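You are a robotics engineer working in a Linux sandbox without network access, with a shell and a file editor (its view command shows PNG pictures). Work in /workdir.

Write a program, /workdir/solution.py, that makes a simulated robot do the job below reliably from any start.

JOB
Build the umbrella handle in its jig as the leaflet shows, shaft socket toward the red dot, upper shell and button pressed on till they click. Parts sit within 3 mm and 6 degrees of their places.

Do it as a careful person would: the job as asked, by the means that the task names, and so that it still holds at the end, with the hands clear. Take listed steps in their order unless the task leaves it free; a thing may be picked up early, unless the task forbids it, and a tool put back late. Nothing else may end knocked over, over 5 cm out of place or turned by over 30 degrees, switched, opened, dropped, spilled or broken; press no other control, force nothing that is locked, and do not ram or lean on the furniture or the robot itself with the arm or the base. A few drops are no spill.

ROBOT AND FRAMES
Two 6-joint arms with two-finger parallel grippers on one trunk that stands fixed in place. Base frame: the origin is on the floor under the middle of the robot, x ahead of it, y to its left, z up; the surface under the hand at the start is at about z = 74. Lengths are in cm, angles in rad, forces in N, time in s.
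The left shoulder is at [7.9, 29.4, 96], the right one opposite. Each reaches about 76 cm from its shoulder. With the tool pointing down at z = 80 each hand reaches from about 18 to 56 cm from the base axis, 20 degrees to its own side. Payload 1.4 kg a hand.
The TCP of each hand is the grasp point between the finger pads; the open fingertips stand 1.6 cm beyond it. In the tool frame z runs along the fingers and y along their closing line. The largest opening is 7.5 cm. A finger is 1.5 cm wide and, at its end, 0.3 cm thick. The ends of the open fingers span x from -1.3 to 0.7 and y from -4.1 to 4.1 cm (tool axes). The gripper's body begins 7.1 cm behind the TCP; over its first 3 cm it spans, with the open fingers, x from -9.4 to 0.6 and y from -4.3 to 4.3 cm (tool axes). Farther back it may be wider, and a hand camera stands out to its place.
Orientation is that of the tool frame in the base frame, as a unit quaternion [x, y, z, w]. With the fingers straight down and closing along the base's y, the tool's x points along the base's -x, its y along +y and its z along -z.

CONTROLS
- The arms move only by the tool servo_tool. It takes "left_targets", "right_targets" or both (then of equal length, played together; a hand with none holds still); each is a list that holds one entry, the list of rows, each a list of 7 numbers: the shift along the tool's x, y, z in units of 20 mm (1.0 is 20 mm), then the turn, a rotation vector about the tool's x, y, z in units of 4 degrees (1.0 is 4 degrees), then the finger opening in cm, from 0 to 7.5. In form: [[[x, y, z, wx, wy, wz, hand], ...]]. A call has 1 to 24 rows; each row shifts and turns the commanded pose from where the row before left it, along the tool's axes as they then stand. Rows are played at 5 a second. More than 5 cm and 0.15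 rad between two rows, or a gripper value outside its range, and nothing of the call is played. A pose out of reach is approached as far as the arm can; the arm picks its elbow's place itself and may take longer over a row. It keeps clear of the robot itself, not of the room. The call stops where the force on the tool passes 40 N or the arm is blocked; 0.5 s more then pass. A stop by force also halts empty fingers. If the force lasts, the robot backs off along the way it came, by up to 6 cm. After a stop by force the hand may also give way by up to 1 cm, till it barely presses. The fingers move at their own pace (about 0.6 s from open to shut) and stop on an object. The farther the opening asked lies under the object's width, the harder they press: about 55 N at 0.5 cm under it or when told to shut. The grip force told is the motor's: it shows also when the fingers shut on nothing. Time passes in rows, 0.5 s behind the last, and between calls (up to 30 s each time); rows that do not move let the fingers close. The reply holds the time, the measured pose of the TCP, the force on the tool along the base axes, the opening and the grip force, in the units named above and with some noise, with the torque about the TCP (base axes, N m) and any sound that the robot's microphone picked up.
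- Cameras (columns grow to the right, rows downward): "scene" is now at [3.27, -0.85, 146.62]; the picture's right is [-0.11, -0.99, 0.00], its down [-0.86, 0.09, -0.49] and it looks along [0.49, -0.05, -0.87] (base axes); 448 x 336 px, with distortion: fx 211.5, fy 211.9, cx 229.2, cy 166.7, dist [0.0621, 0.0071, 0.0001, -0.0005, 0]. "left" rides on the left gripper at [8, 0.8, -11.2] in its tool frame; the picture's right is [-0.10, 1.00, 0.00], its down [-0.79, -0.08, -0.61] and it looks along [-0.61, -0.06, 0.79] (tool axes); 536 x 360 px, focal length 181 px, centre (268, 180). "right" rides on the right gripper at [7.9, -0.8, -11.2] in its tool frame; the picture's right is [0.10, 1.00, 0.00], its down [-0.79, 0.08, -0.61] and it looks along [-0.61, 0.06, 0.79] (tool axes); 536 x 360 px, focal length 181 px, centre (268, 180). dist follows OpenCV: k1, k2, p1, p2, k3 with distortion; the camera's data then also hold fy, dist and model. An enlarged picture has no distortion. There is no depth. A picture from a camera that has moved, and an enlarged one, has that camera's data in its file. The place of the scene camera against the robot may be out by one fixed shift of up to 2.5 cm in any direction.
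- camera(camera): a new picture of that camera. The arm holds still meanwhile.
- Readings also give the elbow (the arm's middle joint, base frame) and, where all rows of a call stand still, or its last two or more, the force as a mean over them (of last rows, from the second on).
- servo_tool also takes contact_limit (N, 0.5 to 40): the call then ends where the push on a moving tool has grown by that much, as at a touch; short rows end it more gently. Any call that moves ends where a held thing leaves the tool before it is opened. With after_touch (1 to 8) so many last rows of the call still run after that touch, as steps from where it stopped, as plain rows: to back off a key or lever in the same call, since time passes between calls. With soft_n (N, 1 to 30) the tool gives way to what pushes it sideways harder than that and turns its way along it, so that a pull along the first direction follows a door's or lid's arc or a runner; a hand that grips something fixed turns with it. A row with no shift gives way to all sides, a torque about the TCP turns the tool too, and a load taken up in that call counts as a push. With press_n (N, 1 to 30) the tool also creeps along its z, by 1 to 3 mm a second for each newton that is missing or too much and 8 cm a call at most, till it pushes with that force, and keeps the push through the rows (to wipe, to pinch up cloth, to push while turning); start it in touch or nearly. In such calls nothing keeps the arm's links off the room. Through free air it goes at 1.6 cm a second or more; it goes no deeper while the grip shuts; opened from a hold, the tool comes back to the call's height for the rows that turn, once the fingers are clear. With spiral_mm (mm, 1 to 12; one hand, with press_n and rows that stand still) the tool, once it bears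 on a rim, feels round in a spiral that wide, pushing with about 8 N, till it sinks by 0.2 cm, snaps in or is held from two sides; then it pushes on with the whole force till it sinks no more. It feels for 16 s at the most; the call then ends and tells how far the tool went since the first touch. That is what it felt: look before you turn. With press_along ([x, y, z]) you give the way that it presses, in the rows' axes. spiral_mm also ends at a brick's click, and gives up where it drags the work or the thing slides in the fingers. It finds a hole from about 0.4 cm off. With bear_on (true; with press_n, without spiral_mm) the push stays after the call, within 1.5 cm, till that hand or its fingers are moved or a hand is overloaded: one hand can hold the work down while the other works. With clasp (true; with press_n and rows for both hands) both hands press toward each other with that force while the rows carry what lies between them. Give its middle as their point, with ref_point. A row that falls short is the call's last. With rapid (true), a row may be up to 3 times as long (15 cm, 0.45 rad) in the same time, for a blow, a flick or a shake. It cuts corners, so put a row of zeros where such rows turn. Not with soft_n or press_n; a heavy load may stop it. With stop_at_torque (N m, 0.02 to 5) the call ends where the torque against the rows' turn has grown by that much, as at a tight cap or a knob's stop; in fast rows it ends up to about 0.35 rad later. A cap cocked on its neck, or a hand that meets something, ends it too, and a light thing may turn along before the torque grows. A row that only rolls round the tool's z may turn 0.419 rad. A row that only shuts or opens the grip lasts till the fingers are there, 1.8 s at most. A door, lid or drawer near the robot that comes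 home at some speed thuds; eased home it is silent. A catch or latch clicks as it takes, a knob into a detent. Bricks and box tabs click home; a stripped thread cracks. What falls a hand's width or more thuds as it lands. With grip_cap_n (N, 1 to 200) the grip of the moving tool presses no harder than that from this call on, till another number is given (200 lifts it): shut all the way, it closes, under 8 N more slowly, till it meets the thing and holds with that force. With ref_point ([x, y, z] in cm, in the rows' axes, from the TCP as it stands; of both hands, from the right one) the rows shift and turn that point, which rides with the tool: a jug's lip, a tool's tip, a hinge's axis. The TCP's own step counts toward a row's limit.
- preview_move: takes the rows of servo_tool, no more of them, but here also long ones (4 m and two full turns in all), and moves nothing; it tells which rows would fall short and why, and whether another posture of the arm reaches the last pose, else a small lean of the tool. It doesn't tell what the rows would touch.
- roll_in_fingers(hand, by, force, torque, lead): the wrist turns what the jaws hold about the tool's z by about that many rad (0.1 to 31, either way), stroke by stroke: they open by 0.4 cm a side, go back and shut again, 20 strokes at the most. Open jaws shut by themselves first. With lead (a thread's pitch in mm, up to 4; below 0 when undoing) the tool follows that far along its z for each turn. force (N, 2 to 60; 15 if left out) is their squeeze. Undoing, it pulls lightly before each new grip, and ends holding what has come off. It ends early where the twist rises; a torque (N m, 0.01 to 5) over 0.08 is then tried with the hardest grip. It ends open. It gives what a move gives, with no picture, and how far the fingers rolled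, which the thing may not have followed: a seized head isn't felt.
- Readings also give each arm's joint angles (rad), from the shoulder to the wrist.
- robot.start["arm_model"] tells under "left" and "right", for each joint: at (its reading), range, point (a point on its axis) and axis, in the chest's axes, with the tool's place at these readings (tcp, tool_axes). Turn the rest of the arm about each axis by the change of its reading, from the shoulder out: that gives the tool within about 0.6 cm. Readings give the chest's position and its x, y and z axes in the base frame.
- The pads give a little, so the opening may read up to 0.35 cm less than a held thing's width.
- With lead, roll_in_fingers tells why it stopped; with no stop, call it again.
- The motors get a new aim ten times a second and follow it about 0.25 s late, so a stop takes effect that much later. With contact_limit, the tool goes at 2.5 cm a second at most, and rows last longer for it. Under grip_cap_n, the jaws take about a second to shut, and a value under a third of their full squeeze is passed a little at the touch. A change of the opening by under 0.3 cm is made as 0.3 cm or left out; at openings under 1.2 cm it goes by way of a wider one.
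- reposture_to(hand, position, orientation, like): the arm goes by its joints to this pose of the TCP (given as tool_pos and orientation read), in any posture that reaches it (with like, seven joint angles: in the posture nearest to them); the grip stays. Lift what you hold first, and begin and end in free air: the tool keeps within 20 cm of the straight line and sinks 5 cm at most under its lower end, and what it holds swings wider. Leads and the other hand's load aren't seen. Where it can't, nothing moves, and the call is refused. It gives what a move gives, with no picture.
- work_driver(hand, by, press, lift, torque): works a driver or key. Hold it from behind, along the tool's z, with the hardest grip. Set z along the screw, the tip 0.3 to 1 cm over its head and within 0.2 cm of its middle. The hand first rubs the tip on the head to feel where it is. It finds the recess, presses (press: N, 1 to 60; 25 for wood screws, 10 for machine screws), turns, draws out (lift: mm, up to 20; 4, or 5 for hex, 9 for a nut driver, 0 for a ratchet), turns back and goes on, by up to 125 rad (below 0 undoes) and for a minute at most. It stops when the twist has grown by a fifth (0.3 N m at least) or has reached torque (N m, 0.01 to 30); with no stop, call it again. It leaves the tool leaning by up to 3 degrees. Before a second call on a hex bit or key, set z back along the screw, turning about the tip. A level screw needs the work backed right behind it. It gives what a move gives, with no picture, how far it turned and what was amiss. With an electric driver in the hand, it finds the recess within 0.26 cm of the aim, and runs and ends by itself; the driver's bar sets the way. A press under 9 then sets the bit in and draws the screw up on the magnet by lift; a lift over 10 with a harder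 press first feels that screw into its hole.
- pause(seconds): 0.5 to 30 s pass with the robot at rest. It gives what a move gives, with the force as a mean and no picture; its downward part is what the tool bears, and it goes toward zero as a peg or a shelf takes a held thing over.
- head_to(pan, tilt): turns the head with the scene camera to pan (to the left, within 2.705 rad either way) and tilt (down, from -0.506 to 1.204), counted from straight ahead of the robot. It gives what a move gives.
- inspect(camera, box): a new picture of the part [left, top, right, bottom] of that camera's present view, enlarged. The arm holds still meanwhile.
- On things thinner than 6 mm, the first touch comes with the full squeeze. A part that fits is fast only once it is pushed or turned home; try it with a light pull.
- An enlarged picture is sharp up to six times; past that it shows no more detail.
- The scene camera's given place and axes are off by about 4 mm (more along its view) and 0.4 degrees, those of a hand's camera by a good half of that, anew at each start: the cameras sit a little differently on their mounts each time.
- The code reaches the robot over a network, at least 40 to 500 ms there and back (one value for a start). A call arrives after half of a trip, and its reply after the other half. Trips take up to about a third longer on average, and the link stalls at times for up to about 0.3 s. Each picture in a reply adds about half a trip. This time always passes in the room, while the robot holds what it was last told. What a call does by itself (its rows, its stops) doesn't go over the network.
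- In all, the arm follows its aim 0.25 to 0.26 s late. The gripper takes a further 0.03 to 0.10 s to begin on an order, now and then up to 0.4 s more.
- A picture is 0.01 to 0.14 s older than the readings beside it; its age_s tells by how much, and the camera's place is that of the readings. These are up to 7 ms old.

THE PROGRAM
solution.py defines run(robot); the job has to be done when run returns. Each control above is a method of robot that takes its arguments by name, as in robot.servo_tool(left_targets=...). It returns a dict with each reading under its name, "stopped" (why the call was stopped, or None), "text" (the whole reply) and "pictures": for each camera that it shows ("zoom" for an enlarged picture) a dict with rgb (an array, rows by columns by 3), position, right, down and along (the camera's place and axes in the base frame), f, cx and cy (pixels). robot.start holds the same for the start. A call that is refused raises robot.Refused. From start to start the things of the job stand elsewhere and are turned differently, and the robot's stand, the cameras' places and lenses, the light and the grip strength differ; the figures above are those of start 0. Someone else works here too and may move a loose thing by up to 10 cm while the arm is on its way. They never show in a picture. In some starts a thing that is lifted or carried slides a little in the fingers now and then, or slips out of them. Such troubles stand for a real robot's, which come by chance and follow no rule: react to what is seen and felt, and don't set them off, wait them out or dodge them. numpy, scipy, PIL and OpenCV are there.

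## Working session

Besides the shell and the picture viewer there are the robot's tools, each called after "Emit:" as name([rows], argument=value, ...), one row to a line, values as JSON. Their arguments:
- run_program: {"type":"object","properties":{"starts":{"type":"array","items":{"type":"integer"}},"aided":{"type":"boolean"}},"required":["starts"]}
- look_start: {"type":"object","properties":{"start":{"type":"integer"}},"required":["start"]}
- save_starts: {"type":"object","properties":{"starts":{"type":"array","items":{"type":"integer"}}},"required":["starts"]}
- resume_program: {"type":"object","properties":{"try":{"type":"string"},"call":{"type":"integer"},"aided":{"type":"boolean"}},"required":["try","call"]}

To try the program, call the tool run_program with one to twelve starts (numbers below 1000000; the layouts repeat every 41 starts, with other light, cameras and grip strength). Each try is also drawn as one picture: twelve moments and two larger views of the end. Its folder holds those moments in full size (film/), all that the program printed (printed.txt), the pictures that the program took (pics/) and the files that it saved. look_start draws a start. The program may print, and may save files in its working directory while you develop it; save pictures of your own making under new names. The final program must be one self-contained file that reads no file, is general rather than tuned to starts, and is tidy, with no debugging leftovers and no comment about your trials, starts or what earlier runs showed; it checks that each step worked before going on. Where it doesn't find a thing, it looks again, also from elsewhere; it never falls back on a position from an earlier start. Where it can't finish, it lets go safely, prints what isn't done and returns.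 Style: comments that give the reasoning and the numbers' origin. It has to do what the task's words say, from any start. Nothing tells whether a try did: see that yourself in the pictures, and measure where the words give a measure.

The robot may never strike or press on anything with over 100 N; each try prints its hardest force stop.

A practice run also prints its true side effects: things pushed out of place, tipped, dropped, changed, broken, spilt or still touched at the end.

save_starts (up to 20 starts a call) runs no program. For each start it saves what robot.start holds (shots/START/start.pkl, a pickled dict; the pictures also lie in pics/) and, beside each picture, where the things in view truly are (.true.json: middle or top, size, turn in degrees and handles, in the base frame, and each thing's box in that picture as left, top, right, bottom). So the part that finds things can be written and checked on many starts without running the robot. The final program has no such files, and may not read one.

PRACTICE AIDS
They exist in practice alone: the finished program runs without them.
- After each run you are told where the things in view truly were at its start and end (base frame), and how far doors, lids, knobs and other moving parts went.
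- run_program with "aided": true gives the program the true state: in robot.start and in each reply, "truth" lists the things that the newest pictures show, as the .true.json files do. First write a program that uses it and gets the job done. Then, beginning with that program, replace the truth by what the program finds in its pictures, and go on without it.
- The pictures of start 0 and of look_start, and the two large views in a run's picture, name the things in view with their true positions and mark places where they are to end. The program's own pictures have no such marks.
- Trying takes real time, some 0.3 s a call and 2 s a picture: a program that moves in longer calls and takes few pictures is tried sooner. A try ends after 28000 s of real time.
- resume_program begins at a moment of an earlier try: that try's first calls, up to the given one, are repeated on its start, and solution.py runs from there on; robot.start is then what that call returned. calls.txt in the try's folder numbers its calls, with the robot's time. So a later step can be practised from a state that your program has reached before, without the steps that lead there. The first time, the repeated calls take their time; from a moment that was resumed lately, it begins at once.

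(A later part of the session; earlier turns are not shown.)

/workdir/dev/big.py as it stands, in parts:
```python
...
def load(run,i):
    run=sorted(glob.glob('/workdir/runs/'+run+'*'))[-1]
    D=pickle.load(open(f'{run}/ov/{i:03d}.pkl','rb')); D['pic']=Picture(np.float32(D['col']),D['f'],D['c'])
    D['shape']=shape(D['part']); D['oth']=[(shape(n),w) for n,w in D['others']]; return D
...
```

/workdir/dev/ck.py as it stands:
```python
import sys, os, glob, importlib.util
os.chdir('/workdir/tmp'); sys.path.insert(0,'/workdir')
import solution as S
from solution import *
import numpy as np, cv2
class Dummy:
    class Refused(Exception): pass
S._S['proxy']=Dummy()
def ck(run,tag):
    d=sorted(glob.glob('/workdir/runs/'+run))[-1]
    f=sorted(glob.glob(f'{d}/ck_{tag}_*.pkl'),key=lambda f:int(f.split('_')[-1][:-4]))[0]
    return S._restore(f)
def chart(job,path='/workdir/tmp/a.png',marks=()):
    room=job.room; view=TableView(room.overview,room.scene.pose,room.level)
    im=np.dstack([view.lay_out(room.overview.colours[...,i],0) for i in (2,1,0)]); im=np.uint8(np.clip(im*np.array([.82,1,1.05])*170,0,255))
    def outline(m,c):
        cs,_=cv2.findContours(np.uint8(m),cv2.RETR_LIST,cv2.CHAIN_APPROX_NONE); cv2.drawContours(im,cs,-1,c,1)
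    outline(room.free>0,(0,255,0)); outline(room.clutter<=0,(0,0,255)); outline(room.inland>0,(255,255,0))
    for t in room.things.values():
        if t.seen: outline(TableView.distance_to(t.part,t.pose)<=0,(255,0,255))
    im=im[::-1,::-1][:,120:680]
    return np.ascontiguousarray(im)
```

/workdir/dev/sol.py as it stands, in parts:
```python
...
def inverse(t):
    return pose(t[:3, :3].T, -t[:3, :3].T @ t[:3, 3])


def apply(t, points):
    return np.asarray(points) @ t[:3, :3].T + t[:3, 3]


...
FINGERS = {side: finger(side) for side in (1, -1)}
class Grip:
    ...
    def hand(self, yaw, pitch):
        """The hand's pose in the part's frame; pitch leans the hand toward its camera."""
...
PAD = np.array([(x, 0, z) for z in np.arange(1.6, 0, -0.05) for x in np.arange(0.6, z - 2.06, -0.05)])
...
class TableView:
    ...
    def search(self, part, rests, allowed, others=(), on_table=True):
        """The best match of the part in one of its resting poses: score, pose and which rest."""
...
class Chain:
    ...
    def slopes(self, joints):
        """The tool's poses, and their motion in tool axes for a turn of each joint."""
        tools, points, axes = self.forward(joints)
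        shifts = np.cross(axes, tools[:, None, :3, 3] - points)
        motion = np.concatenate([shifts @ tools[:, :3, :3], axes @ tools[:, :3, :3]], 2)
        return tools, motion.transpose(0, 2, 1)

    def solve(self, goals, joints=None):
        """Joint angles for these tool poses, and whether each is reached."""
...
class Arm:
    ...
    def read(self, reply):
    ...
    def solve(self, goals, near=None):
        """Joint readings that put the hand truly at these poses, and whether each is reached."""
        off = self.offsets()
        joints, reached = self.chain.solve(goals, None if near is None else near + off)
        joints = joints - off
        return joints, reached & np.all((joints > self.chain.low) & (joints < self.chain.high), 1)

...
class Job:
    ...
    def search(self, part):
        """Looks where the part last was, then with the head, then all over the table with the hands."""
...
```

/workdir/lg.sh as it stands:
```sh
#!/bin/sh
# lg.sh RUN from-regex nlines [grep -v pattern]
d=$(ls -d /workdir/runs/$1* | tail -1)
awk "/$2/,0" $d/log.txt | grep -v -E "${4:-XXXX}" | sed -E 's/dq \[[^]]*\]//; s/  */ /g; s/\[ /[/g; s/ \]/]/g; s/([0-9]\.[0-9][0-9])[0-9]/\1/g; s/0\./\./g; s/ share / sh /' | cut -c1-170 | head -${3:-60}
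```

```bash
cd /workdir; ./lg.sh 028_start1/ 'CHECKPOINT 6' 1 >/dev/null 2>&1; awk '/CHECKPOINT 6/,/CHECKPOINT 7/' runs/028_start1/log.txt | grep -v -E '#.*ok|watch' | sed -E 's/dq \[[^]]*\]//; s/  */ /g; s/\[ /[/g; s/ \]/]/g; s/([0-9]\.[0-9][0-9])[0-9]/\1/g' | cut -c1-170 | tail -32
```

```text
[563 1007.8] >> travel left [51.3 4.4 80.8]
[566 1016.5] #259 left upper shell BAD sup 0.33 col 0.27 share 0.89 chi 0.8 d 15 off [0.01 -0.01 0.00] [0.7 -0.3 -0.1] 
[570 1022.2] gl l [51.3 4.59 80.51] r-a [0.02 0.19 0.26] F [-2.19, 0.8, 0.07] gap 3.71 rel [-0.12 0.16 1.65] [0.3 -0.2 -0.2]
[572 1024.4] gl l [51.22 4.53 80.33] r-a [-0.05 0.25 0.29] F [-1.78, 1.28, 0.18] gap 3.71 rel [-0.15 0.05 1.48] [0.1 0. -0.]
[574 1026.6] gl l [51.17 4.62 79.89] r-a [-0.15 0.39 0.09] F [-2.6, 1.35, 0.09] gap 3.71 rel [-0.27 0.09 1.04] [0.1 0.5 0.1]
[576 1028.7] gl l [51.35 4.44 79.95] r-a [-0.05 0.35 0.13] F [-3.36, 1.77, -0.41] gap 3.71 rel [-0.00 0.08 1.1] [-0. 0.3 0.1]
[578 1030.9] gl l [51.37 4.47 79.97] r-a [0. 0.38 0.15] F [1.17, -0.81, -0.42] gap 3.71 rel [-0.00 0.11 1.12] [-0.3 0.1 0.3]
[580 1033.0] gl l [51.34 4.31 79.79] r-a [0.04 0.29 -0.02] F [2.76, -1.31, 0.0] gap 3.71 rel [0.09 -0.01 0.94] [-0.2 -0. 0.3]
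[582 1035.1] gl l [51.38 4.4 79.78] r-a [0.1 0.3 -0.02] F [1.06, -0.79, 0.09] gap 3.71 rel [0.05 0.07 0.93] [-0.1 0.1 0.4]
[584 1037.2] gl l [51.22 4.42 79.46] r-a [0. 0.34 -0.11] F [0.18, -0.17, -0.24] gap 3.71 rel [-0.08 -0.02 0.61] [-0.1 0.2 0.1]
[586 1039.4] gl l [51.24 4.39 79.45] r-a [-0.01 0.34 0.08] F [1.45, -0.42, 0.04] gap 3.71 rel [-0.04 -0.03 0.59] [-0.1 0.1 0.1]
[588 1041.5] gl l [51.31 4.37 79.44] r-a [0.04 0.33 0.3] F [-0.65, 0.45, 0.49] gap 3.71 rel [0.02 0.00 0.58] [-0.2 0.1 0.]
[590 1043.7] gl l [51.35 4.3 79.32] r-a [0.11 0.25 0.4] F [1.15, -0.39, 0.59] gap 3.71 rel [0.10 -0.02 0.46] [-0.2 -0.1 0.1]
[591 1045.1] gl l [51.3 4.33 79.13] r-a [0.11 0.23 0.43] F [0.58, -0.07, 0.27] gap 3.71 rel [0.05 -0.03 0.26] [-0.2 -0.1 0.1]
[592 1046.4] gl l [51.33 4.29 78.96] r-a [0.16 0.17 0.56] F [1.18, -0.53, 1.67] gap 3.71 rel [0.10 -0.03 0.09] [-0.1 -0.2 0.1]
[593 1047.7] gl l [51.36 4.32 78.94] r-a [0.22 0.15 0.69] F [1.65, -0.93, 2.8] gap 3.71 rel [0.10 0.01 0.08] [-0. -0.1 0.2]
[594 1049.0] gl l [51.33 4.3 78.93] r-a [0.25 0.09 0.82] F [1.56, -0.84, 3.42] gap 3.71 rel [0.11 -0.02 0.07] [0. -0.4 0.1]
[594 1049.0] << lower 0.0
[596 1051.7] gl l [51.36 4.31 78.96] r-a [0.26 0.1 1.39] F [1.57, -0.77, 6.3] gap 3.71 rel [0.13 0.00 0.10] [0. -0.5 0.]
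[597 1053.4] gl l [51.33 4.28 78.92] r-a [0.24 0.07 1.96] F [1.05, 0.01, 7.86] gap 3.71 rel [0.14 -0.03 0.07] [0.1 -0.7 0.]
[598 1055.1] gl l [51.3 4.27 78.88] r-a [0.22 0.07 2.52] F [0.38, 0.26, 8.92] gap 3.71 rel [0.13 -0.05 0.02] [0.2 -0.9 0.1]
[599 1056.8] gl l [51.31 4.28 78.85] r-a [0.23 0.08 3.09] F [-3.44, 2.02, 9.86] gap 3.71 rel [0.13 -0.04 -0.00] [0.2 -0.9 0.1]
[600 1058.5] servo_tool left {} ['heard: snap'] pos [51.04, 3.88, 78.88] F [-1.87, 1.37, 11.85] gap 3.71 34.5
[600 1058.5] gl l [51.28 4.29 78.72] r-a [0.21 0.09 3.57] F [-1.87, 1.37, 11.85] gap 3.71 rel [0.10 -0.05 -0.12] [0.2 -0.9 0.1]
[601 1060.8] gl l [51.27 4.3 78.85] r-a [0.2 0.1 0.7] F [-1.46, 1.16, 0.27] gap 3.71 rel [0.09 -0.06 -0.00] [0.2 -0.9 0.1]
[601 1060.8] >> let_go left
[604 1066.0] gl l [51.07 4.45 81.03] r-a [-0.18 0.38 -0.59] F [0.13, 0.43, -1.06] gap 5.11 
[604 1066.0] >> check_seat upper shell left
[606 1066.0] #300 left lower shell BAD sup 0.48 col 0.16 share 0.04 chi 0.4 d 17 off [0.00 0.00 0.00] [-0.1 -0. -0.] 
[606 1066.0] misfit upper shell 0.16 [0.03 -0.01 0.01] [0.2 0.2 0.1]
[606 1066.0] << check_seat True
[606 1066.0] CHECKPOINT 7 606
```

```bash
cd /workdir; awk '/CHECKPOINT 7/,/TROUBLE/' runs/028_start1/log.txt | grep -v -E '#.*button +ok|watch' | sed -E 's/dq \[[^]]*\]//; s/  */ /g; s/\[ /[/g; s/ \]/]/g; s/([0-9]\.[0-9][0-9])[0-9]/\1/g' | cut -c1-150 | grep -v -E '#.*upper shell ok' | tail -42
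```

```text
[621 1108.2] servo_tool right {'grip_cap_n': 40} [] pos [65.8, -18.87, 75.78] F [0.76, 0.16, 0.02] gap 1.65 39.2
[623 1111.0] gl r [65.84 -19.11 77.3] r-a [-0.3 0.06 -0.73] F [-0.13, 0.34, -0.76] gap 1.65 
[624 1111.0] >> place button right
[624 1111.0] >> travel right [50.6 4.1 81.9]
[628 1120.7] #308 right jig ok sup 0.92 col 0.72 share 0.63 chi 2.3 d 16 off [-0.04 0.23 0.38] [0.5 -0. 0.] 
[630 1124.0] gl r [50.58 3.8 80.81] r-a [0.02 -0.16 -0.22] F [0.99, 0.48, 0.46] gap 1.65 rel [0.11 -0.10 0.91] [-0.2 0.5 45.2]
[632 1125.9] gl r [50.55 3.87 80.71] r-a [-0.01 -0.18 -0.12] F [1.54, 1.38, 0.05] gap 1.65 rel [0.05 -0.05 0.81] [0.1 -0. 45.1]
[634 1127.8] gl r [50.57 3.88 80.7] r-a [0.01 -0.23 -0.13] F [-0.79, -0.6, 0.2] gap 1.65 rel [0.06 -0.03 0.79] [0.2 -0.1 45.2]
[636 1129.7] gl r [50.59 3.99 80.82] r-a [0.04 -0.17 -0.01] F [-0.93, -1.52, 0.05] gap 1.65 rel [0.00 0.06 0.91] [0.3 -0. 45.]
[638 1131.5] gl r [50.58 3.96 80.74] r-a [0.06 -0.18 0.12] F [-1.43, -1.56, 0.23] gap 1.65 rel [0.02 0.03 0.83] [0.2 -0.1 45.2]
[640 1133.5] gl r [50.54 4.03 80.63] r-a [0.05 -0.12 0.21] F [0.18, -0.23, 0.7] gap 1.65 rel [-0.04 0.06 0.71] [0.2 -0. 45.2]
[642 1135.4] gl r [50.58 3.98 80.44] r-a [0.1 -0.12 0.25] F [0.16, -0.15, 0.75] gap 1.65 rel [0.02 0.06 0.53] [0.3 0.1 45.2]
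[644 1137.2] gl r [50.53 4.02 80.26] r-a [0.07 -0.08 0.28] F [0.42, -0.01, 1.4] gap 1.65 rel [-0.03 0.04 0.35] [0.2 -0.2 44.8]
[645 1137.2] << lower 0.0
[647 1140.2] gl r [50.8 4.2 80.21] r-a [0.33 0.12 0.84] F [0.32, 0.06, 1.69] gap 1.65 rel [0.05 0.39 0.33] [1.5 -1.2 44.8]
[648 1141.9] gl r [50.99 4.36 80.16] r-a [0.51 0.28 1.38] F [-1.53, -1.39, 2.79] gap 1.65 rel [0.08 0.65 0.29] [2. -1.7 44.6]
[649 1143.6] gl r [51.19 4.54 80.11] r-a [0.71 0.46 1.92] F [-0.85, -0.88, 4.36] gap 1.65 rel [0.1 0.94 0.25] [2.6 -2.1 44.7]
[650 1145.4] gl r [51.31 4.61 80.09] r-a [0.83 0.53 2.49] F [-1.61, -1.34, 5.57] gap 1.65 rel [0.14 1.09 0.24] [2.9 -2.5 44.5]
[651 1147.1] gl r [51.49 4.72 80.07] r-a [1. 0.64 3.06] F [-2.77, -1.41, 7.31] gap 1.65 rel [0.18 1.31 0.23] [3.5 -2.7 44.5]
[652 1148.8] gl r [51.62 4.84 80.06] r-a [1.13 0.76 3.64] F [-4.87, -3.19, 9.13] gap 1.65 rel [0.20 1.51 0.23] [3.8 -3.2 44.4]
[653 1150.6] gl r [52.67 5.99 80.03] r-a [2.17 1.91 4.21] F [-3.16, -1.61, 7.34] gap 1.65 rel [0.15 3.18 0.27] [7.3 -4.8 44.6]
[654 1152.3] gl r [52.33 5.9 78.25] r-a [1.83 1.82 3.01] F [-0.1, 0.69, 4.64] gap 1.65 rel [-0.04 2.84 -1.54] [6.3 -4. 44.8]
[655 1154.0] gl r [52.54 6.07 77.92] r-a [2.04 1.99 3.28] F [0.14, 0.76, 4.87] gap 1.65 rel [-0.00 3.13 -1.85] [6.8 -4.4 44.7]
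[656 1155.7] gl r [52.57 6.13 77.82] r-a [2.07 2.05 3.77] F [-1.42, -0.7, 6.14] gap 1.65 rel [-0.02 3.21 -1.95] [7. -4.6 44.8]
[657 1157.5] gl r [52.83 6.31 77.63] r-a [2.32 2.23 4.18] F [-0.65, 0.24, 6.7] gap 1.65 rel [0.03 3.53 -2.12] [7.6 -5. 44.7]
[658 1159.2] gl r [53.06 6.46 77.44] r-a [2.55 2.38 4.59] F [-0.37, 0.4, 7.45] gap 1.65 rel [0.09 3.82 -2.3] [8.1 -5.3 44.6]
[659 1160.9] gl r [53.23 6.6 77.36] r-a [2.72 2.52 5.1] F [-1.64, -0.16, 8.83] gap 1.65 rel [0.12 4.05 -2.37] [8.5 -5.6 44.7]
[660 1162.6] gl r [53.6 6.89 76.94] r-a [3.08 2.81 5.28] F [-0.6, 0.21, 8.27] gap 1.65 rel [0.18 4.55 -2.77] [9.5 -6.3 44.6]
[661 1164.3] gl r [53.77 7.03 76.78] r-a [3.25 2.95 5.72] F [-1.94, -0.16, 9.82] gap 1.65 rel [0.21 4.78 -2.92] [9.7 -6.4 44.5]
[662 1166.0] gl r [54.05 7.29 76.49] r-a [3.53 3.22 6.03] F [0.02, 0.96, 8.91] gap 1.65 
[663 1167.7] gl r [54.31 7.56 76.31] r-a [3.79 3.49 6.45] F [-1.32, 0.13, 10.25] gap 1.65 
[664 1169.4] gl r [54.61 7.81 76.07] r-a [4.08 3.74 6.81] F [-1.23, 0.74, 9.82] gap 1.65 
[665 1171.2] gl r [54.77 7.98 75.95] r-a [4.24 3.91 7.28] F [-0.77, 0.18, 11.22] gap 1.65 
[666 1172.9] gl r [54.81 8.03 75.89] r-a [4.28 3.96 7.82] F [-2.66, -0.8, 13.47] gap 1.65 
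[667 1178.3] gl r [50.24 3.96 79.23] r-a [-0.24 -0.18 -0.91] F [0.3, -0.05, -1.07] gap 1.65 rel [-0.16 -0.22 -0.66] [-0.2 -0.8 44.6]
[667 1178.3] >> let_go right
[670 1183.4] gl r [50.45 4.16 82.88] r-a [-0.19 -0.11 -0.77] F [-1.29, -0.99, -0.81] gap 3.04 
[670 1183.4] >> check_seat button right
[671 1183.4] #329 right jig ok sup 0.80 col 0.00 share 0.63 chi 1.4 d 17 off [0.11 0.04 0.20] [0.2 -0. -0.2] 
[672 1183.4] #330 right upper shell BAD sup 0.52 col 0.00 share 0.85 chi 0.2 d 16 off [0.00 -0.00 0.00] [0. 0. -0.] 
[673 1183.4] #331 right upper shell BAD sup 0.53 col 0.00 share 0.80 chi 14.1 d 16 off [0.28 -0.38 -0.28] [0.5 0.3 0.2] 
[673 1183.4] << TROUBLE in check_seat the upper shell does not show in its place
```

```bash
cd /workdir; awk '/CHECKPOINT 4/,/TROUBLE/' runs/028_start2/log.txt | grep -E -B3 '<< lower|>> p' | grep -v -E '^--|watch' | sed -E 's/dq \[[^]]*\]//; s/  */ /g; s/\[ /[/g; s/ \]/]/g; s/([0-9]\.[0-9][0-9])[0-9]/\1/g' | cut -c1-150 | head -60
```

```text
[267 531.8] CHECKPOINT 4 267
[267 531.8] >> install spring
[267 531.8] >> plan spring
[267 531.8] >> pick spring left w1.05 grip pitch -15 cost 0.5
[289 587.0] servo_tool left {'grip_cap_n': 40} [] pos [53.37, 13.33, 75.95] F [-0.26, 0.2, 0.13] gap 0.98 40.0
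[291 590.2] gl l [53.16 14.02 77.37] r-a [-0.29 0.33 -0.35] F [0.18, 0.01, -0.6] gap 0.98 
[292 590.2] #140 left spring ok sup 0.87 col 0.65 share 0.68 chi 0.5 d 16 off [-0.03 -0.03 -0.01] [-0.3 1.1 -0.4] 
[292 590.2] >> place spring left
[330 642.3] #180 left spring ok sup 0.88 col 0.42 share 0.78 chi 0.2 d 15 off [-0.00 0.00 0.00] [0.1 0.1 -0.2] 
[331 644.9] gl l [50.57 4.42 78.28] r-a [0.43 -0.11 1.88] F [-1.93, 1.13, 4.83] gap 0.98 rel [-0.01 0.07 1.61] [-0.2 0.4 44.9]
[331 644.9] << lower 0.37
[358 677.6] #206 left lower shell ok sup 0.73 col 0.53 share 0.63 chi 0.3 d 17 off [-0.00 -0.03 -0.02] [0. 0. -0.] 
[358 677.6] #207 left spring ok sup 0.83 col 0.21 share 0.70 chi 0.2 d 15 off [0.00 0.00 -0.00] [0.1 -0.2 0.1] 
[358 677.6] << lower 1.06
[389 716.8] #238 left spring ok sup 0.88 col 0.18 share 0.68 chi 0.2 d 15 off [0.00 0.00 -0.00] [0.1 -0.2 0.] 
[390 719.2] gl l [50.5 4.44 78.39] r-a [0.73 0.65 1.02] F [1.12, 1.35, 1.12] gap 0.98 rel [0.01 0.12 1.68] [0.6 -0.4 45.]
[390 719.2] << lower 0.47
[411 746.0] #260 left spring ok sup 0.76 col 0.36 share 0.66 chi 0.5 d 15 off [-0.00 0.00 0.00] [-0.1 0.2 0.1] 
[412 748.5] gl l [50.37 4.38 78.07] r-a [0.45 0.39 0.91] F [0.04, 0.64, 1.95] gap 0.98 rel [-0.01 0.08 1.39] [0.1 0.3 45.3]
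[412 748.5] << lower 0.47
[445 788.7] #292 left lower shell ok sup 0.90 col 0.55 share 0.62 chi 0.4 d 17 off [0.00 -0.02 -0.02] [-0.1 0. -0.] 
[445 788.7] #293 left spring ok sup 0.72 col 0.41 share 0.63 chi 0.1 d 15 off [0.00 0.00 0.00] [0.1 -0.1 -0.] 
[445 788.7] << lower 0.76
[474 831.5] #319 left lower shell ok sup 0.87 col 0.57 share 0.64 chi 0.1 d 17 off [0.00 -0.01 0.00] [-0.1 -0. -0.] 
[474 831.5] #320 left spring ok sup 0.83 col 0.44 share 0.61 chi 0.0 d 15 off [0.00 -0. 0.00] [-0. 0. 0.] 
[474 831.5] << lower 0.84
[505 869.3] #350 left lower shell ok sup 0.81 col 0.66 share 0.62 chi 0.8 d 17 off [0.04 0.02 0.04] [-0. -0.1 0.] 
[505 869.3] #351 left spring ok sup 0.86 col 0.41 share 0.66 chi 0.3 d 15 off [-0.00 -0.00 0.00] [-0.2 0.2 0.1] 
[505 869.3] << lower 0.79
[538 917.2] #381 left lower shell ok sup 0.78 col 0.60 share 0.61 chi 0.4 d 17 off [0.02 0.00 0.00] [-0.1 -0. -0.] 
[538 917.2] #382 left spring ok sup 0.88 col 0.43 share 0.68 chi 0.2 d 15 off [0.00 -0.00 -0.] [-0.1 -0. -0.] 
[538 917.2] << lower 0.82
```

```bash
cd /workdir; awk '/^\[ 29[6-9]/,/^\[ 39[0-1]/' runs/028_start2/log.txt | grep -E ' gl |<< lower' | sed -E 's/dq \[[^]]*\]//; s/gl l \[[^]]*\]//; s/gap [0-9.]*//; s/  */ /g; s/\[ /[/g; s/ \]/]/g; s/([0-9]\.[0-9][0-9])[0-9]/\1/g' | cut -c1-150 | head -52; rm -f tmp/a.png; python dev/big.py 028_start2 160,179,237,259 2 0.9
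```

```text
[297 601.6] r-a [0.04 0.16 0.56] F [-1.12, 0.79, 0.62] rel [-0.07 0.14 3.27] [0.4 -0.5 45.1]
[299 604.9] r-a [-0.11 0.15 0.26] F [-3.36, 2.72, 0.12] rel [-0.11 -0.00 3.31] [1.5 -0.7 43.3]
[301 607.4] r-a [-0.03 0.07 0.35] F [-3.1, 2.36, 0.35] rel [0.07 -0.03 3.17] [0.6 -0.5 43.4]
[303 609.9] r-a [-0.06 0.12 0.34] F [-1.99, 1.58, 0.4] rel [-0.03 0.03 2.94] [0.6 -0.4 44.3]
[305 612.5] r-a [-0.1 0.18 0.23] F [-2.75, 2.46, 0.33] rel [-0.08 0.03 2.64] [0.3 -0.2 44.5]
[307 615.0] r-a [0.02 0.12 0.5] F [-4.09, 2.93, 0.53] rel [0.09 0.03 2.72] [0. -0.4 44.7]
[309 617.5] r-a [0.08 0.07 0.68] F [0.51, -1.02, 1.94] rel [0.12 0.02 2.67] [-0.1 -0.5 44.4]
[311 620.0] r-a [0.12 0.07 0.88] F [-2.6, 1.97, 1.76] rel [0.07 0.03 2.65] [-0. -0.2 44.6]
[313 622.5] r-a [0.18 0.02 1.08] F [-2.65, 1.37, 2.53] rel [0.12 0.02 2.65] [-0.1 -0.5 44.7]
[315 625.0] r-a [0.24 -0.04 1.29] F [-0.97, 0.76, 2.75] rel [0.13 0.02 2.66] [0.2 -0.7 45.]
[317 627.5] r-a [0.33 -0.02 1.49] F [-2.18, 1.39, 3.34] rel [0.10 0.10 2.65] [0. -0.7 45.2]
[319 629.9] r-a [0.41 -0.07 1.71] F [-3.24, 2.25, 3.32] rel [0.13 0.05 2.67] [0.1 -0.3 45.1]
[321 632.4] r-a [0.53 -0.09 1.92] F [1.17, -2.0, 4.99] rel [0.15 0.09 2.66] [0.2 -0.4 45.1]
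[323 634.8] r-a [0.54 -0.11 2.12] F [0.12, -1.08, 5.76] rel [0.13 0.09 2.64] [0.4 -0.4 45.1]
[325 637.3] r-a [0.53 -0.14 2.3] F [-2.46, 1.07, 6.08] rel [0.13 0.07 2.62] [0.4 -0.6 44.7]
[327 639.8] r-a [0.55 -0.16 2.51] F [-1.25, 0.13, 6.36] rel [0.14 0.10 2.65] [0.4 -0.5 44.7]
[329 642.3] r-a [0.55 -0.18 2.7] F [-2.82, 1.33, 6.84] rel [0.13 0.10 2.63] [0.3 -0.4 45.]
[331 644.9] r-a [0.43 -0.11 1.88] F [-1.93, 1.13, 4.83] rel [-0.01 0.07 1.61] [-0.2 0.4 44.9]
[331 644.9] << lower 0.37
[334 649.3] r-a [0.15 0.13 -0.01] F [-0.47, 0.47, -0.82] rel [-0.21 0.17 1.8] [0.1 1. 44.9]
[337 652.9] r-a [0.18 0.12 -0.28] F [1.77, -1.01, -0.63] rel [0.02 0.11 2.07] [0.4 -0.4 44.9]
[339 655.3] r-a [0.25 0.24 -0.26] F [1.89, -1.23, -0.71] rel [-0.06 0.14 1.99] [0.1 -0.3 44.9]
[341 657.8] r-a [0.34 0.36 -0.25] F [2.53, -1.21, -0.46] rel [-0.05 0.15 1.98] [-0.2 -0.2 44.9]
[343 660.2] r-a [0.4 0.49 -0.2] F [1.43, 0.18, -1.0] rel [-0.06 0.13 2.02] [-0.2 -0.3 45.3]
[345 662.6] r-a [0.43 0.49 -0.02] F [-1.08, 2.56, 0.21] rel [-0.00 0.01 2.2] [-0.2 -0.4 45.5]
[347 665.3] r-a [0.44 0.55 0.24] F [0.54, 1.2, 0.24] rel [-0.04 0.01 2.25] [0.1 -0.2 45.4]
[349 667.7] r-a [0.54 0.47 0.51] F [1.65, -0.23, 0.63] rel [0.06 0.01 2.33] [0.1 -0.3 45.4]
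[351 670.1] r-a [0.58 0.54 0.5] F [3.72, -0.99, 0.42] rel [0.00 0.02 2.02] [0.4 -0.4 45.]
[353 672.6] r-a [0.56 0.54 0.69] F [-1.5, 2.9, 0.28] rel [-0.02 0.05 2.02] [0.3 -0.3 45.2]
[355 675.1] r-a [0.6 0.53 0.81] F [-1.45, 2.21, 0.91] rel [0.02 0.08 1.96] [0.2 -0.3 45.2]
[357 677.6] r-a [0.59 0.53 0.97] F [-0.44, 1.99, 0.97] rel [0.02 0.07 1.93] [0.3 -0.4 45.2]
[358 677.6] << lower 1.06
[361 682.7] r-a [0.32 0.49 0.41] F [-2.6, 2.96, 0.04] rel [0.06 -0.12 2.79] [0.1 0.1 45.3]
[364 686.7] r-a [0.17 0.24 -0.08] F [3.55, -3.05, -0.26] rel [-0.05 0.13 2.59] [0.2 -0.2 45.2]
[366 689.2] r-a [0.24 0.31 0.09] F [0.22, 0.95, -0.19] rel [-0.02 0.05 2.50] [0.3 -0.4 45.1]
[368 691.8] r-a [0.29 0.36 0.24] F [0.8, 0.16, 0.42] rel [-0.02 0.02 2.42] [0.2 -0.4 44.9]
[370 694.2] r-a [0.34 0.41 0.41] F [1.92, -0.28, 0.72] rel [-0.02 0.02 2.36] [0.4 -0.5 45.]
[372 696.7] r-a [0.44 0.49 0.32] F [3.06, -1.35, 0.34] rel [-0.00 0.07 2.27] [0.5 -0.2 44.8]
[374 699.3] r-a [0.48 0.56 0.31] F [0.65, 0.7, 0.44] rel [-0.02 0.03 2.27] [0.4 -0.4 44.8]
[376 701.8] r-a [0.44 0.49 0.4] F [-1.57, 2.53, -0.03] rel [-0.04 -0.07 2.37] [0.2 -0.2 44.9]
[378 704.2] r-a [0.51 0.56 0.4] F [-0.53, 1.85, 0.03] rel [-0.01 0.03 2.41] [0.2 -0.5 44.9]
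[380 706.8] r-a [0.5 0.53 0.62] F [0.08, 1.81, 0.32] rel [0.00 0.01 2.41] [-0.1 -0.3 44.8]
[382 709.2] r-a [0.58 0.52 0.81] F [-2.25, 3.49, 0.3] rel [0.00 0.03 2.37] [-0. -0.3 45.1]
[384 711.7] r-a [0.62 0.55 0.87] F [-0.55, 2.21, 1.2] rel [0.01 0.09 2.22] [0.2 -0.3 45.]
[386 714.2] r-a [0.65 0.59 0.88] F [0.36, 1.57, 1.08] rel [0.00 0.10 1.99] [0.4 -0.2 45.]
[388 716.8] r-a [0.72 0.61 0.99] F [0.18, 1.74, 0.91] rel [0.04 0.14 1.88] [0.5 -0.3 45.]
[390 719.2] r-a [0.73 0.65 1.02] F [1.12, 1.35, 1.12] rel [0.01 0.12 1.68] [0.6 -0.4 45.]
```

View /workdir/tmp/a.png

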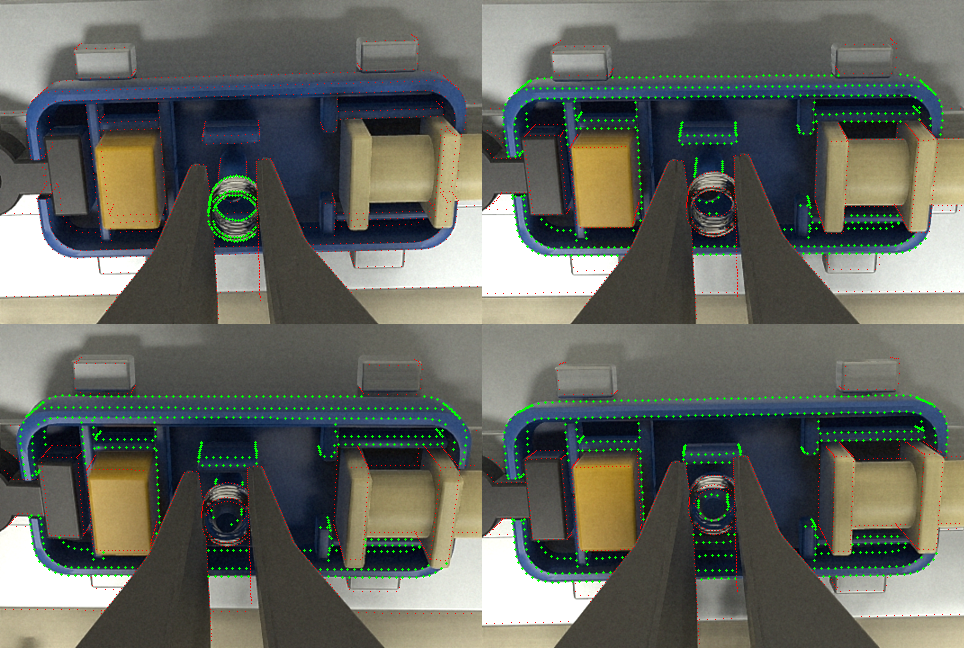

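```bash
cd /workdir; cat > dev/d1.py <<'P'
from big import *
import re
# tips' height over the part's foot, through pick and place
part=sys.argv[2]
for run in sorted(glob.glob('/workdir/runs/'+sys.argv[1]+'*')):
    out=[]; held=False; n=0
    L=open(run+'/log.txt').read().splitlines()
    seq=[]
    for l in L:
        if "grip_cap_n" in l: seq.append('G')
        if '>> let_go' in l: seq.append('L')
        if '<< lower' in l and seq: seq.append('lo'+l.split()[-1])
        m=re.search(r'#(\d+) (left|right) +(.+?) +ok +sup',l)
        if m and m[3]==part: seq.append(int(m[1]))
    def tips(i):
        D=load(os.path.basename(run),i); fs=[w for s,w in D['oth'] if s in FINGERS.values()]
        if not fs: return np.nan
        return min(apply(inverse(D['fit'])@w,PAD)[:,2].min() for w in fs)
    s=''
    for k,x in enumerate(seq):
        if x=='G' and k+1<len(seq) and isinstance(seq[k+1],int) and isinstance(seq[k-1],int):
            j=k+1
            while j<len(seq) and isinstance(seq[j],int): j+=1
            ids=seq[k+1:j]
            s+=f' || pre {tips(seq[k-1]):.2f} held '+' '.join(f'{tips(i):.2f}' for i in [ids[q] for q in sorted({0,min(1,len(ids)-1),len(ids)//2,len(ids)-1})])+f' {seq[j] if j<len(seq) else ""}'
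    print(os.path.basename(run),s[:200])
P
cd dev; python d1.py 028 spring; python d1.py 028 button; python d1.py 026 button;  python d1.py 027_start4 button
```

```text
028_start1  || pre 0.88 held 2.24 0.88 3.88 4.10 lo0.0
028_start10  || pre 0.35 held 0.28 0.29 0.14 -0.23 lo0.0
028_start11  || pre 0.32 held 0.13 0.17 0.18 0.20 lo0.0
028_start12  || pre 0.27 held 0.13 0.12 -0.04 -0.04 lo1.12
028_start17  || pre 0.30 held 0.01 0.06 0.07 0.06 lo0.0
028_start2  || pre 0.15 held 0.19 0.18 -0.43 -0.44 lo0.37
028_start1  || pre 3.73 held 3.77 2.52 0.55 0.53 lo0.0
028_start10  || pre 0.61 held 0.66 0.67 0.68 0.69 lo0.0
028_start11  || pre 0.54 held 0.55 0.53 0.54 0.54 lo0.0
028_start12  || pre 0.55 held 0.34 0.32 0.32 0.31 lo0.0
028_start17  || pre 0.33 held 0.55 0.53 0.52 0.50 lo0.0
028_start2 
026_start0 
026_start6  || pre 0.66 held 0.42 0.39 0.39 0.38 lo0.0
027_start4  || pre 0.64 held 0.47 0.47 0.47 0.46 lo0.0Traceback (most recent call last):
  File "/workdir/dev/d1.py", line 25, in <module>
    s+=f' || pre {tips(seq[k-1]):.2f} held '+' '.join(f'{tips(i):.2f}' for i in [ids[q] for q in sorted({0,min(1,len(ids)-1),len(ids)//2,len(ids)-1})])+f' {seq[j] if j<len(seq) else ""}'
                  ~~~~^^^^^^^^^^
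  File "/workdir/dev/d1.py", line 16, in tips
    D=load(os.path.basename(run),i); fs=[w for s,w in D['oth'] if s in FINGERS.values()]
  File "/workdir/dev/big.py", line 6, in load
    D=pickle.load(open(f'{run}/ov/{i:03d}.pkl','rb')); D['pic']=Picture(np.float32(D['col']),D['f'],D['c'])
                  ~~~~^^^^^^^^^^^^^^^^^^^^^^^^^^^^^^
FileNotFoundError: [Errno 2] No such file or directory: '/workdir/runs/028_start37/ov/138.pkl'
Traceback (most recent call last):
  File "/workdir/dev/d1.py", line 25, in <module>
    s+=f' || pre {tips(seq[k-1]):.2f} held '+' '.join(f'{tips(i):.2f}' for i in [ids[q] for q in sorted({0,min(1,len(ids)-1),len(ids)//2,len(ids)-1})])+f' {seq[j] if j<len(seq) else ""}'
                  ~~~~^^^^^^^^^^
  File "/workdir/dev/d1.py", line 16, in tips
    D=load(os.path.basename(run),i); fs=[w for s,w in D['oth'] if s in FINGERS.values()]
  File "/workdir/dev/big.py", line 6, in load
    D=pickle.load(open(f'{run}/ov/{i:03d}.pkl','rb')); D['pic']=Picture(np.float32(D['col']),D['f'],D['c'])
                  ~~~~^^^^^^^^^^^^^^^^^^^^^^^^^^^^^^
FileNotFoundError: [Errno 2] No such file or directory: '/workdir/runs/028_start37/ov/281.pkl'
```

```bash
cd /workdir/dev; python - <<'P'
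s=open('big.py').read()
s=s.replace("run=sorted(glob.glob('/workdir/runs/'+run+'*'))[-1]","run=sorted(glob.glob('/workdir/runs/'+run+'*'))[0]")
open('big.py','w').write(s)
s=open('d1.py').read()
s=s.replace("        D=load(os.path.basename(run),i); fs","        try: D=load(os.path.basename(run),i)\n        except FileNotFoundError: return np.nan\n        fs").replace("print(os.path.basename(run),s[:200])","print(os.path.basename(run)[9:],s[-44:],end=' ; ')")
open('d1.py','w').write(s)
P
sed -i 's/| tail -1)/| head -1)/' ../lg.sh
for p in spring catch "lock block" "strap eye" "shaft socket" button "upper shell"; do echo "$p"; python d1.py 028 "$p" | sed 's/ || / /g; s/held //g; s/pre //g; s/0\./\./g'; echo; done; ls ../runs/028_start37/ov | wc -l; ls ../runs/028_start37/ov | tail -3
```

```text
spring
1  .14 .22 .25 .24 .25 lo.0 ; 10  .35 .28 .29 .14 -.23 lo.0 ; 11  .32 .13 .17 .18 .20 lo.0 ; 12 | .27 .13 .12 -.04 -.04 lo1.12 ; 17  .30 .01 .06 .07 .06 lo.0 ; 2 | .15 .19 .18 -.43 -.44 lo.37 ; 3  .30 .20 .20 .12 .07 lo.0 ; 37  ; 7  .28 .32 .23 .18 .15 lo.0 ; 9  .19 .14 .11 .08 .06 lo.0 ; 
catch
1 0 .31 .30 .30 .30 .30 lo.0 ; 10 0 .27 .33 .32 .33 .33 lo.0 ; 11  .34 .38 .37 .35 .36 lo.0 ; 12  .33 .12 .13 .11 .10 lo.0 ; 17 1 .33 .19 .20 .19 .20 lo.0 ; 2  ; 3 0 .30 .14 .14 .14 .13 lo.0 ; 37  ; 7  .40 .27 .27 .27 .27 lo.0 ; 9  .31 .08 .08 .06 .06 lo.0 ; 
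lock block
1  .88 .92 .89 .92 .93 lo.0 ; 10  .86 .67 .70 .72 .73 lo.0 ; 11  .87 .81 .81 .80 .79 lo.0 ; 12  .89 .74 .75 .75 .76 lo.0 ; 17 4 .79 .89 .87 .87 .88 lo.0 ; 2  .95 .83 .82 .81 .82 lo.0 ; 3  .95 .94 .93 .93 .94 lo.0 ; 37  ; 7  .86 .88 .90 .92 .97 lo.0 ; 9  .91 .53 .54 .55 .55 lo.0 ; 
strap eye
1 0 .22 .08 .07 .07 .07 lo.0 ; 10 0 .22 .11 .12 .14 .16 lo.0 ; 11  .26 .28 .27 .29 .28 lo.0 ; 12  .36 .30 .28 .28 .28 lo.0 ; 17  .26 .11 .10 .09 .09 lo.88 ; 2 0 .33 .07 .05 .05 .05 lo.0 ; 3 0 .34 .24 .22 .23 .23 lo.0 ; 37  ; 7 9 .29 .17 .13 .13 .14 lo.0 ; 9  .23 .10 .08 .07 .07 lo.0 ; 
shaft socket
1  1.04 .91 .92 .91 .90 lo.0 ; 10  1.00 .89 .87 .86 .86 lo.0 ; 11  1.32 .79 .79 .78 .78 lo.0 ; 12  .98 .86 .86 .85 .84 lo.0 ; 17  .84 .72 .74 .74 .72 lo.0 ; 2  1.07 .84 .82 .82 .81 lo.0 ; 3  .99 .86 .85 .85 .84 lo.0 ; 37 .24 2.21 lo.85 3.49 4.27 2.59 G ; 7  1.06 .95 .95 .94 .93 lo.0 ; 9 9 1.08 .88 .88 .88 .87 lo.0 ; 
button
1  .55 .17 .17 .18 .17 lo.0 ; 10  .61 .66 .67 .68 .69 lo.0 ; 11  .54 .55 .53 .54 .54 lo.0 ; 12  .55 .34 .32 .32 .31 lo.0 ; 17  .33 .55 .53 .52 .50 lo.0 ; 2  ; 3  .62 .48 .48 .49 .49 lo.0 ; 37  ; 7  .61 .62 .61 .60 .62 lo.0 ; 9  .60 .48 .47 .47 .47 lo.0 ; 
upper shell
1 0 2.81 2.74 2.68 2.68 2.09 lo.0 ; 10 0 3.37 4.32 3.51 3.02 2.54 lo.0 ; 11 0 2.11 4.45 3.68 3.05 2.44 lo.0 ; 12 0 2.55 4.50 3.52 2.67 2.16 lo.0 ; 17 0 2.52 4.14 3.59 2.67 2.32 lo.0 ; 2  ; 3 0 2.16 3.49 3.72 3.12 2.41 lo.0 ; 37  ; 7 0 2.37 4.39 3.36 2.56 2.52 lo.0 ; 9 0 1.98 4.40 3.55 3.01 2.37 lo.0 ; 
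254
126.pkl
127.jpg
127.pkl
```

```bash
cd /workdir; for s in 1 9 12; do grep -B6 -A1 "grip_cap_n" runs/028_start$s/log.txt | grep -E ' gl |grip_cap' | sed -E 's/dq \[[^]]*\]//; s/  */ /g; s/\[ /[/g; s/ \]/]/g; s/servo_tool//; s/\{.grip_cap_n.: 40\}//' | cut -c1-110 | tail -9; done
```

```text
[556 1000.5] gl l [44.05 -4.09 76.88] r-a [0.04 0.07 0.46] F [0.02, -0.2, 0.6] gap 5.21 
[558 1002.5] gl l [44.01 -4.12 76.23] r-a [0.03 0.09 0.33] F [-0.82, -0.03, 0.64] gap 5.21 
[560 1005.0]  left  [] pos [43.93, -4.52, 76.41] F [1.1, -1.07, 0.96] gap 3.74 35.8
[562 1007.8] gl l [43.95 -4. 77.25] r-a [-0.23 0.34 -0.65] F [0.13, -0.1, -1.14] gap 3.74 
[615 1101.0] gl r [65.93 -19.31 78.33] r-a [-0.14 -0.14 0.] F [-2.36, -0.23, 0.4] gap 3.18 
[617 1103.6] gl r [66.24 -19.26 76.86] r-a [0.15 -0.05 0.34] F [-0.18, 0.25, 0.65] gap 3.18 
[619 1105.5] gl r [66.04 -19.22 76.31] r-a [0.06 -0.06 0.21] F [-0.75, 0.07, 0.3] gap 3.18 
[621 1108.2]  right  [] pos [65.8, -18.87, 75.78] F [0.76, 0.16, 0.02] gap 1.65 39.2
[623 1111.0] gl r [65.84 -19.11 77.3] r-a [-0.3 0.06 -0.73] F [-0.13, 0.34, -0.76] gap 1.65 
[472 717.3] gl l [35.93 0.59 76.74] r-a [0.24 0.22 0.29] F [0.09, 0.31, 0.78] gap 5.19 
[474 718.9] gl l [35.74 0.46 76.33] r-a [0.22 0.25 0.27] F [-0.02, 0.25, 0.53] gap 5.19 
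[476 721.1]  left  [] pos [35.7, -1.44, 76.41] F [0.52, -0.28, 0.54] gap 3.74 35.5
[478 723.7] gl l [35.68 0.5 77.56] r-a [0.02 0.45 -0.52] F [0.77, -0.65, -0.79] gap 3.74 
[526 789.1] gl l [42.4 -1.65 76.94] r-a [0.33 0.3 0.35] F [-0.63, 0.43, 0.82] gap 3.16 
[528 790.7] gl l [42.1 -1.95 76.52] r-a [0.29 0.22 0.36] F [0.45, -0.04, 0.47] gap 3.16 
[530 792.3] gl l [42.13 -1.92 76.41] r-a [0.35 0.24 0.33] F [0.26, 0.1, 0.44] gap 3.16 
[532 794.6]  left  [] pos [42.22, -3.72, 76.68] F [0.47, -0.25, 0.45] gap 1.64 35.8
[534 797.2] gl l [41.86 -1.83 77.53] r-a [-0.04 0.5 -0.57] F [0.71, -0.53, -1.11] gap 1.68 
[382 715.1]  left  [] pos [46.12, -10.0, 76.45] F [0.41, -0.11, 0.53] gap 3.74 34.4
[384 718.3] gl l [47.29 -8.45 77.2] r-a [-0.09 0.12 -0.34] F [-2.07, 1.55, -0.8] gap 3.74 
[438 819.2] gl l [35.58 -7.11 76.9] r-a [0.18 -0.04 0.57] F [-0.2, 0.5, 0.37] gap 3.15 
[440 821.7] gl l [35.54 -7.06 76.38] r-a [0.29 -0.03 0.67] F [0.37, 0.04, 0.49] gap 3.15 
[442 824.1] gl l [35.35 -7.1 76.09] r-a [0.2 -0.05 0.58] F [0.45, 0.09, 0.46] gap 3.15 
[444 827.1]  left  [] pos [34.06, -8.34, 76.27] F [0.8, -0.48, 0.4] gap 1.66 33.8
[446 830.4] gl l [35.24 -7.09 77.14] r-a [-0.05 0.15 -0.36] F [0.1, 0.32, -0.95] gap 1.66 
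[487 899.0]  left  [] pos [43.79, 6.4, 83.73] F [-0.38, 0.39, -0.22] gap 0.0 37.9
[488 901.5] gl l [44.53 7.5 82.31] r-a [0.1 -0.15 0.67] F [0.55, -0.32, 0.58] gap 0.0 
```

```bash
cd /workdir; cat > dev/k1.py <<'P'
from ck import *
import re,pickle
rows=[]
for run in sorted(glob.glob('/workdir/runs/02[678]_*')):
    try: job=ck(os.path.basename(run),7)
    except Exception: continue
    L=open(run+'/log.txt').read().splitlines(); last=None; base=None
    for l in L:
        m=re.search(r'#(\d+) (left|right)',l)
        if m: last=int(m[1]); base=None
        m=re.search(r' gl (l|r) .*dq \[([^]]*)\] F \[([^]]*)\]',l)
        if m:
            dq=np.array(m[2].split(),float)/1e3; F=np.array(m[3].split(','),float)
            if F[2]>6:
                try: D=pickle.load(open(f'{run}/ov/{last:03d}.pkl','rb'))
                except Exception: continue
                arm=job.arms[m[1]=='r']; hand=D['cam']@inverse(arm.camera.local)
                q,ok=arm.solve(hand[None])
                tools,motion=arm.chain.slopes(q); J=tools[0,:3,:3]@motion[0,:3]
                rows.append((dq,J.T@F/100,q[0],J))
dq=np.array([r[0] for r in rows]); tq=np.array([r[1] for r in rows]); print(len(rows))
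for i in range(6):
    A=np.c_[tq[:,i],np.ones(len(tq))]; c=np.linalg.lstsq(A,dq[:,i],rcond=None)[0]
    print(i,'K',1/c[0],'off',c[1],'resid',np.std(dq[:,i]-A@c),'range tq',tq[:,i].min(),tq[:,i].max(),'dq',dq[:,i].min(),dq[:,i].max())
for r in rows[::12]:
    C=r[3]@np.diag(1/np.array([80,80,80,10,10,10.]))@r[3].T/100; print(r[2].round(2),C[:,2].round(3))
P
cd dev; python k1.py
```

```text
117
0 K 177.96905842680357 off -0.0005569485942347976 resid 0.0023668861260199995 range tq -0.7776357642262138 1.2780940857491252 dq -0.011 0.007
1 K 72.88764413415414 off 0.011274303459054055 resid 0.009578518452434043 range tq -12.650618095303116 -1.9092375726229394 dq -0.161 -0.015
2 K 104.65104889802836 off -0.008118569122634348 resid 0.013090412771837732 range tq -4.532178329463008 -0.28830595945060056 dq -0.077 0.007
3 K 15.22190650722056 off 0.030908259273495796 resid 0.03423573525865844 range tq -1.1240479583729999 3.043456589807562 dq -0.112 0.247
4 K 32.77606426101447 off 0.0025981432198829146 resid 0.005307555982400139 range tq -0.72429607786482 0.5719389038536312 dq -0.024 0.029
5 K 35.794231910148035 off -0.0020259761992087347 resid 0.003327003036471752 range tq -0.19821815897824188 0.25006567827296267 dq -0.012 0.006
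[ 0.62  1.04  1.07  1.13  1.59 -0.89] [0.075 0.023 0.304]
[0.47 1.02 1.03 1.14 1.53 0.56] [ 0.012 -0.062  0.302]
[ 0.93  0.72  1.66  0.69  1.33 -1.19] [ 0.113 -0.155  0.245]
[0.54 0.95 1.11 0.73 1.65 0.3 ] [0.26  0.156 0.431]
[0.72 0.92 1.3  0.34 1.86 0.36] [0.368 0.263 0.596]
[0.25 0.67 1.8  0.47 2.08 1.23] [ 0.293 -0.     0.296]
[ 0.61  1.11  0.88  0.99  1.43 -0.93] [ 0.202 -0.117  0.396]
[0.49 0.95 1.1  1.09 1.56 0.69] [ 0.04  -0.076  0.301]
[0.15 0.74 1.63 0.86 1.82 1.86] [ 0.162 -0.025  0.238]
[ 0.38  1.01  1.16  1.15  1.64 -0.41] [-0.02   0.059  0.283]
```

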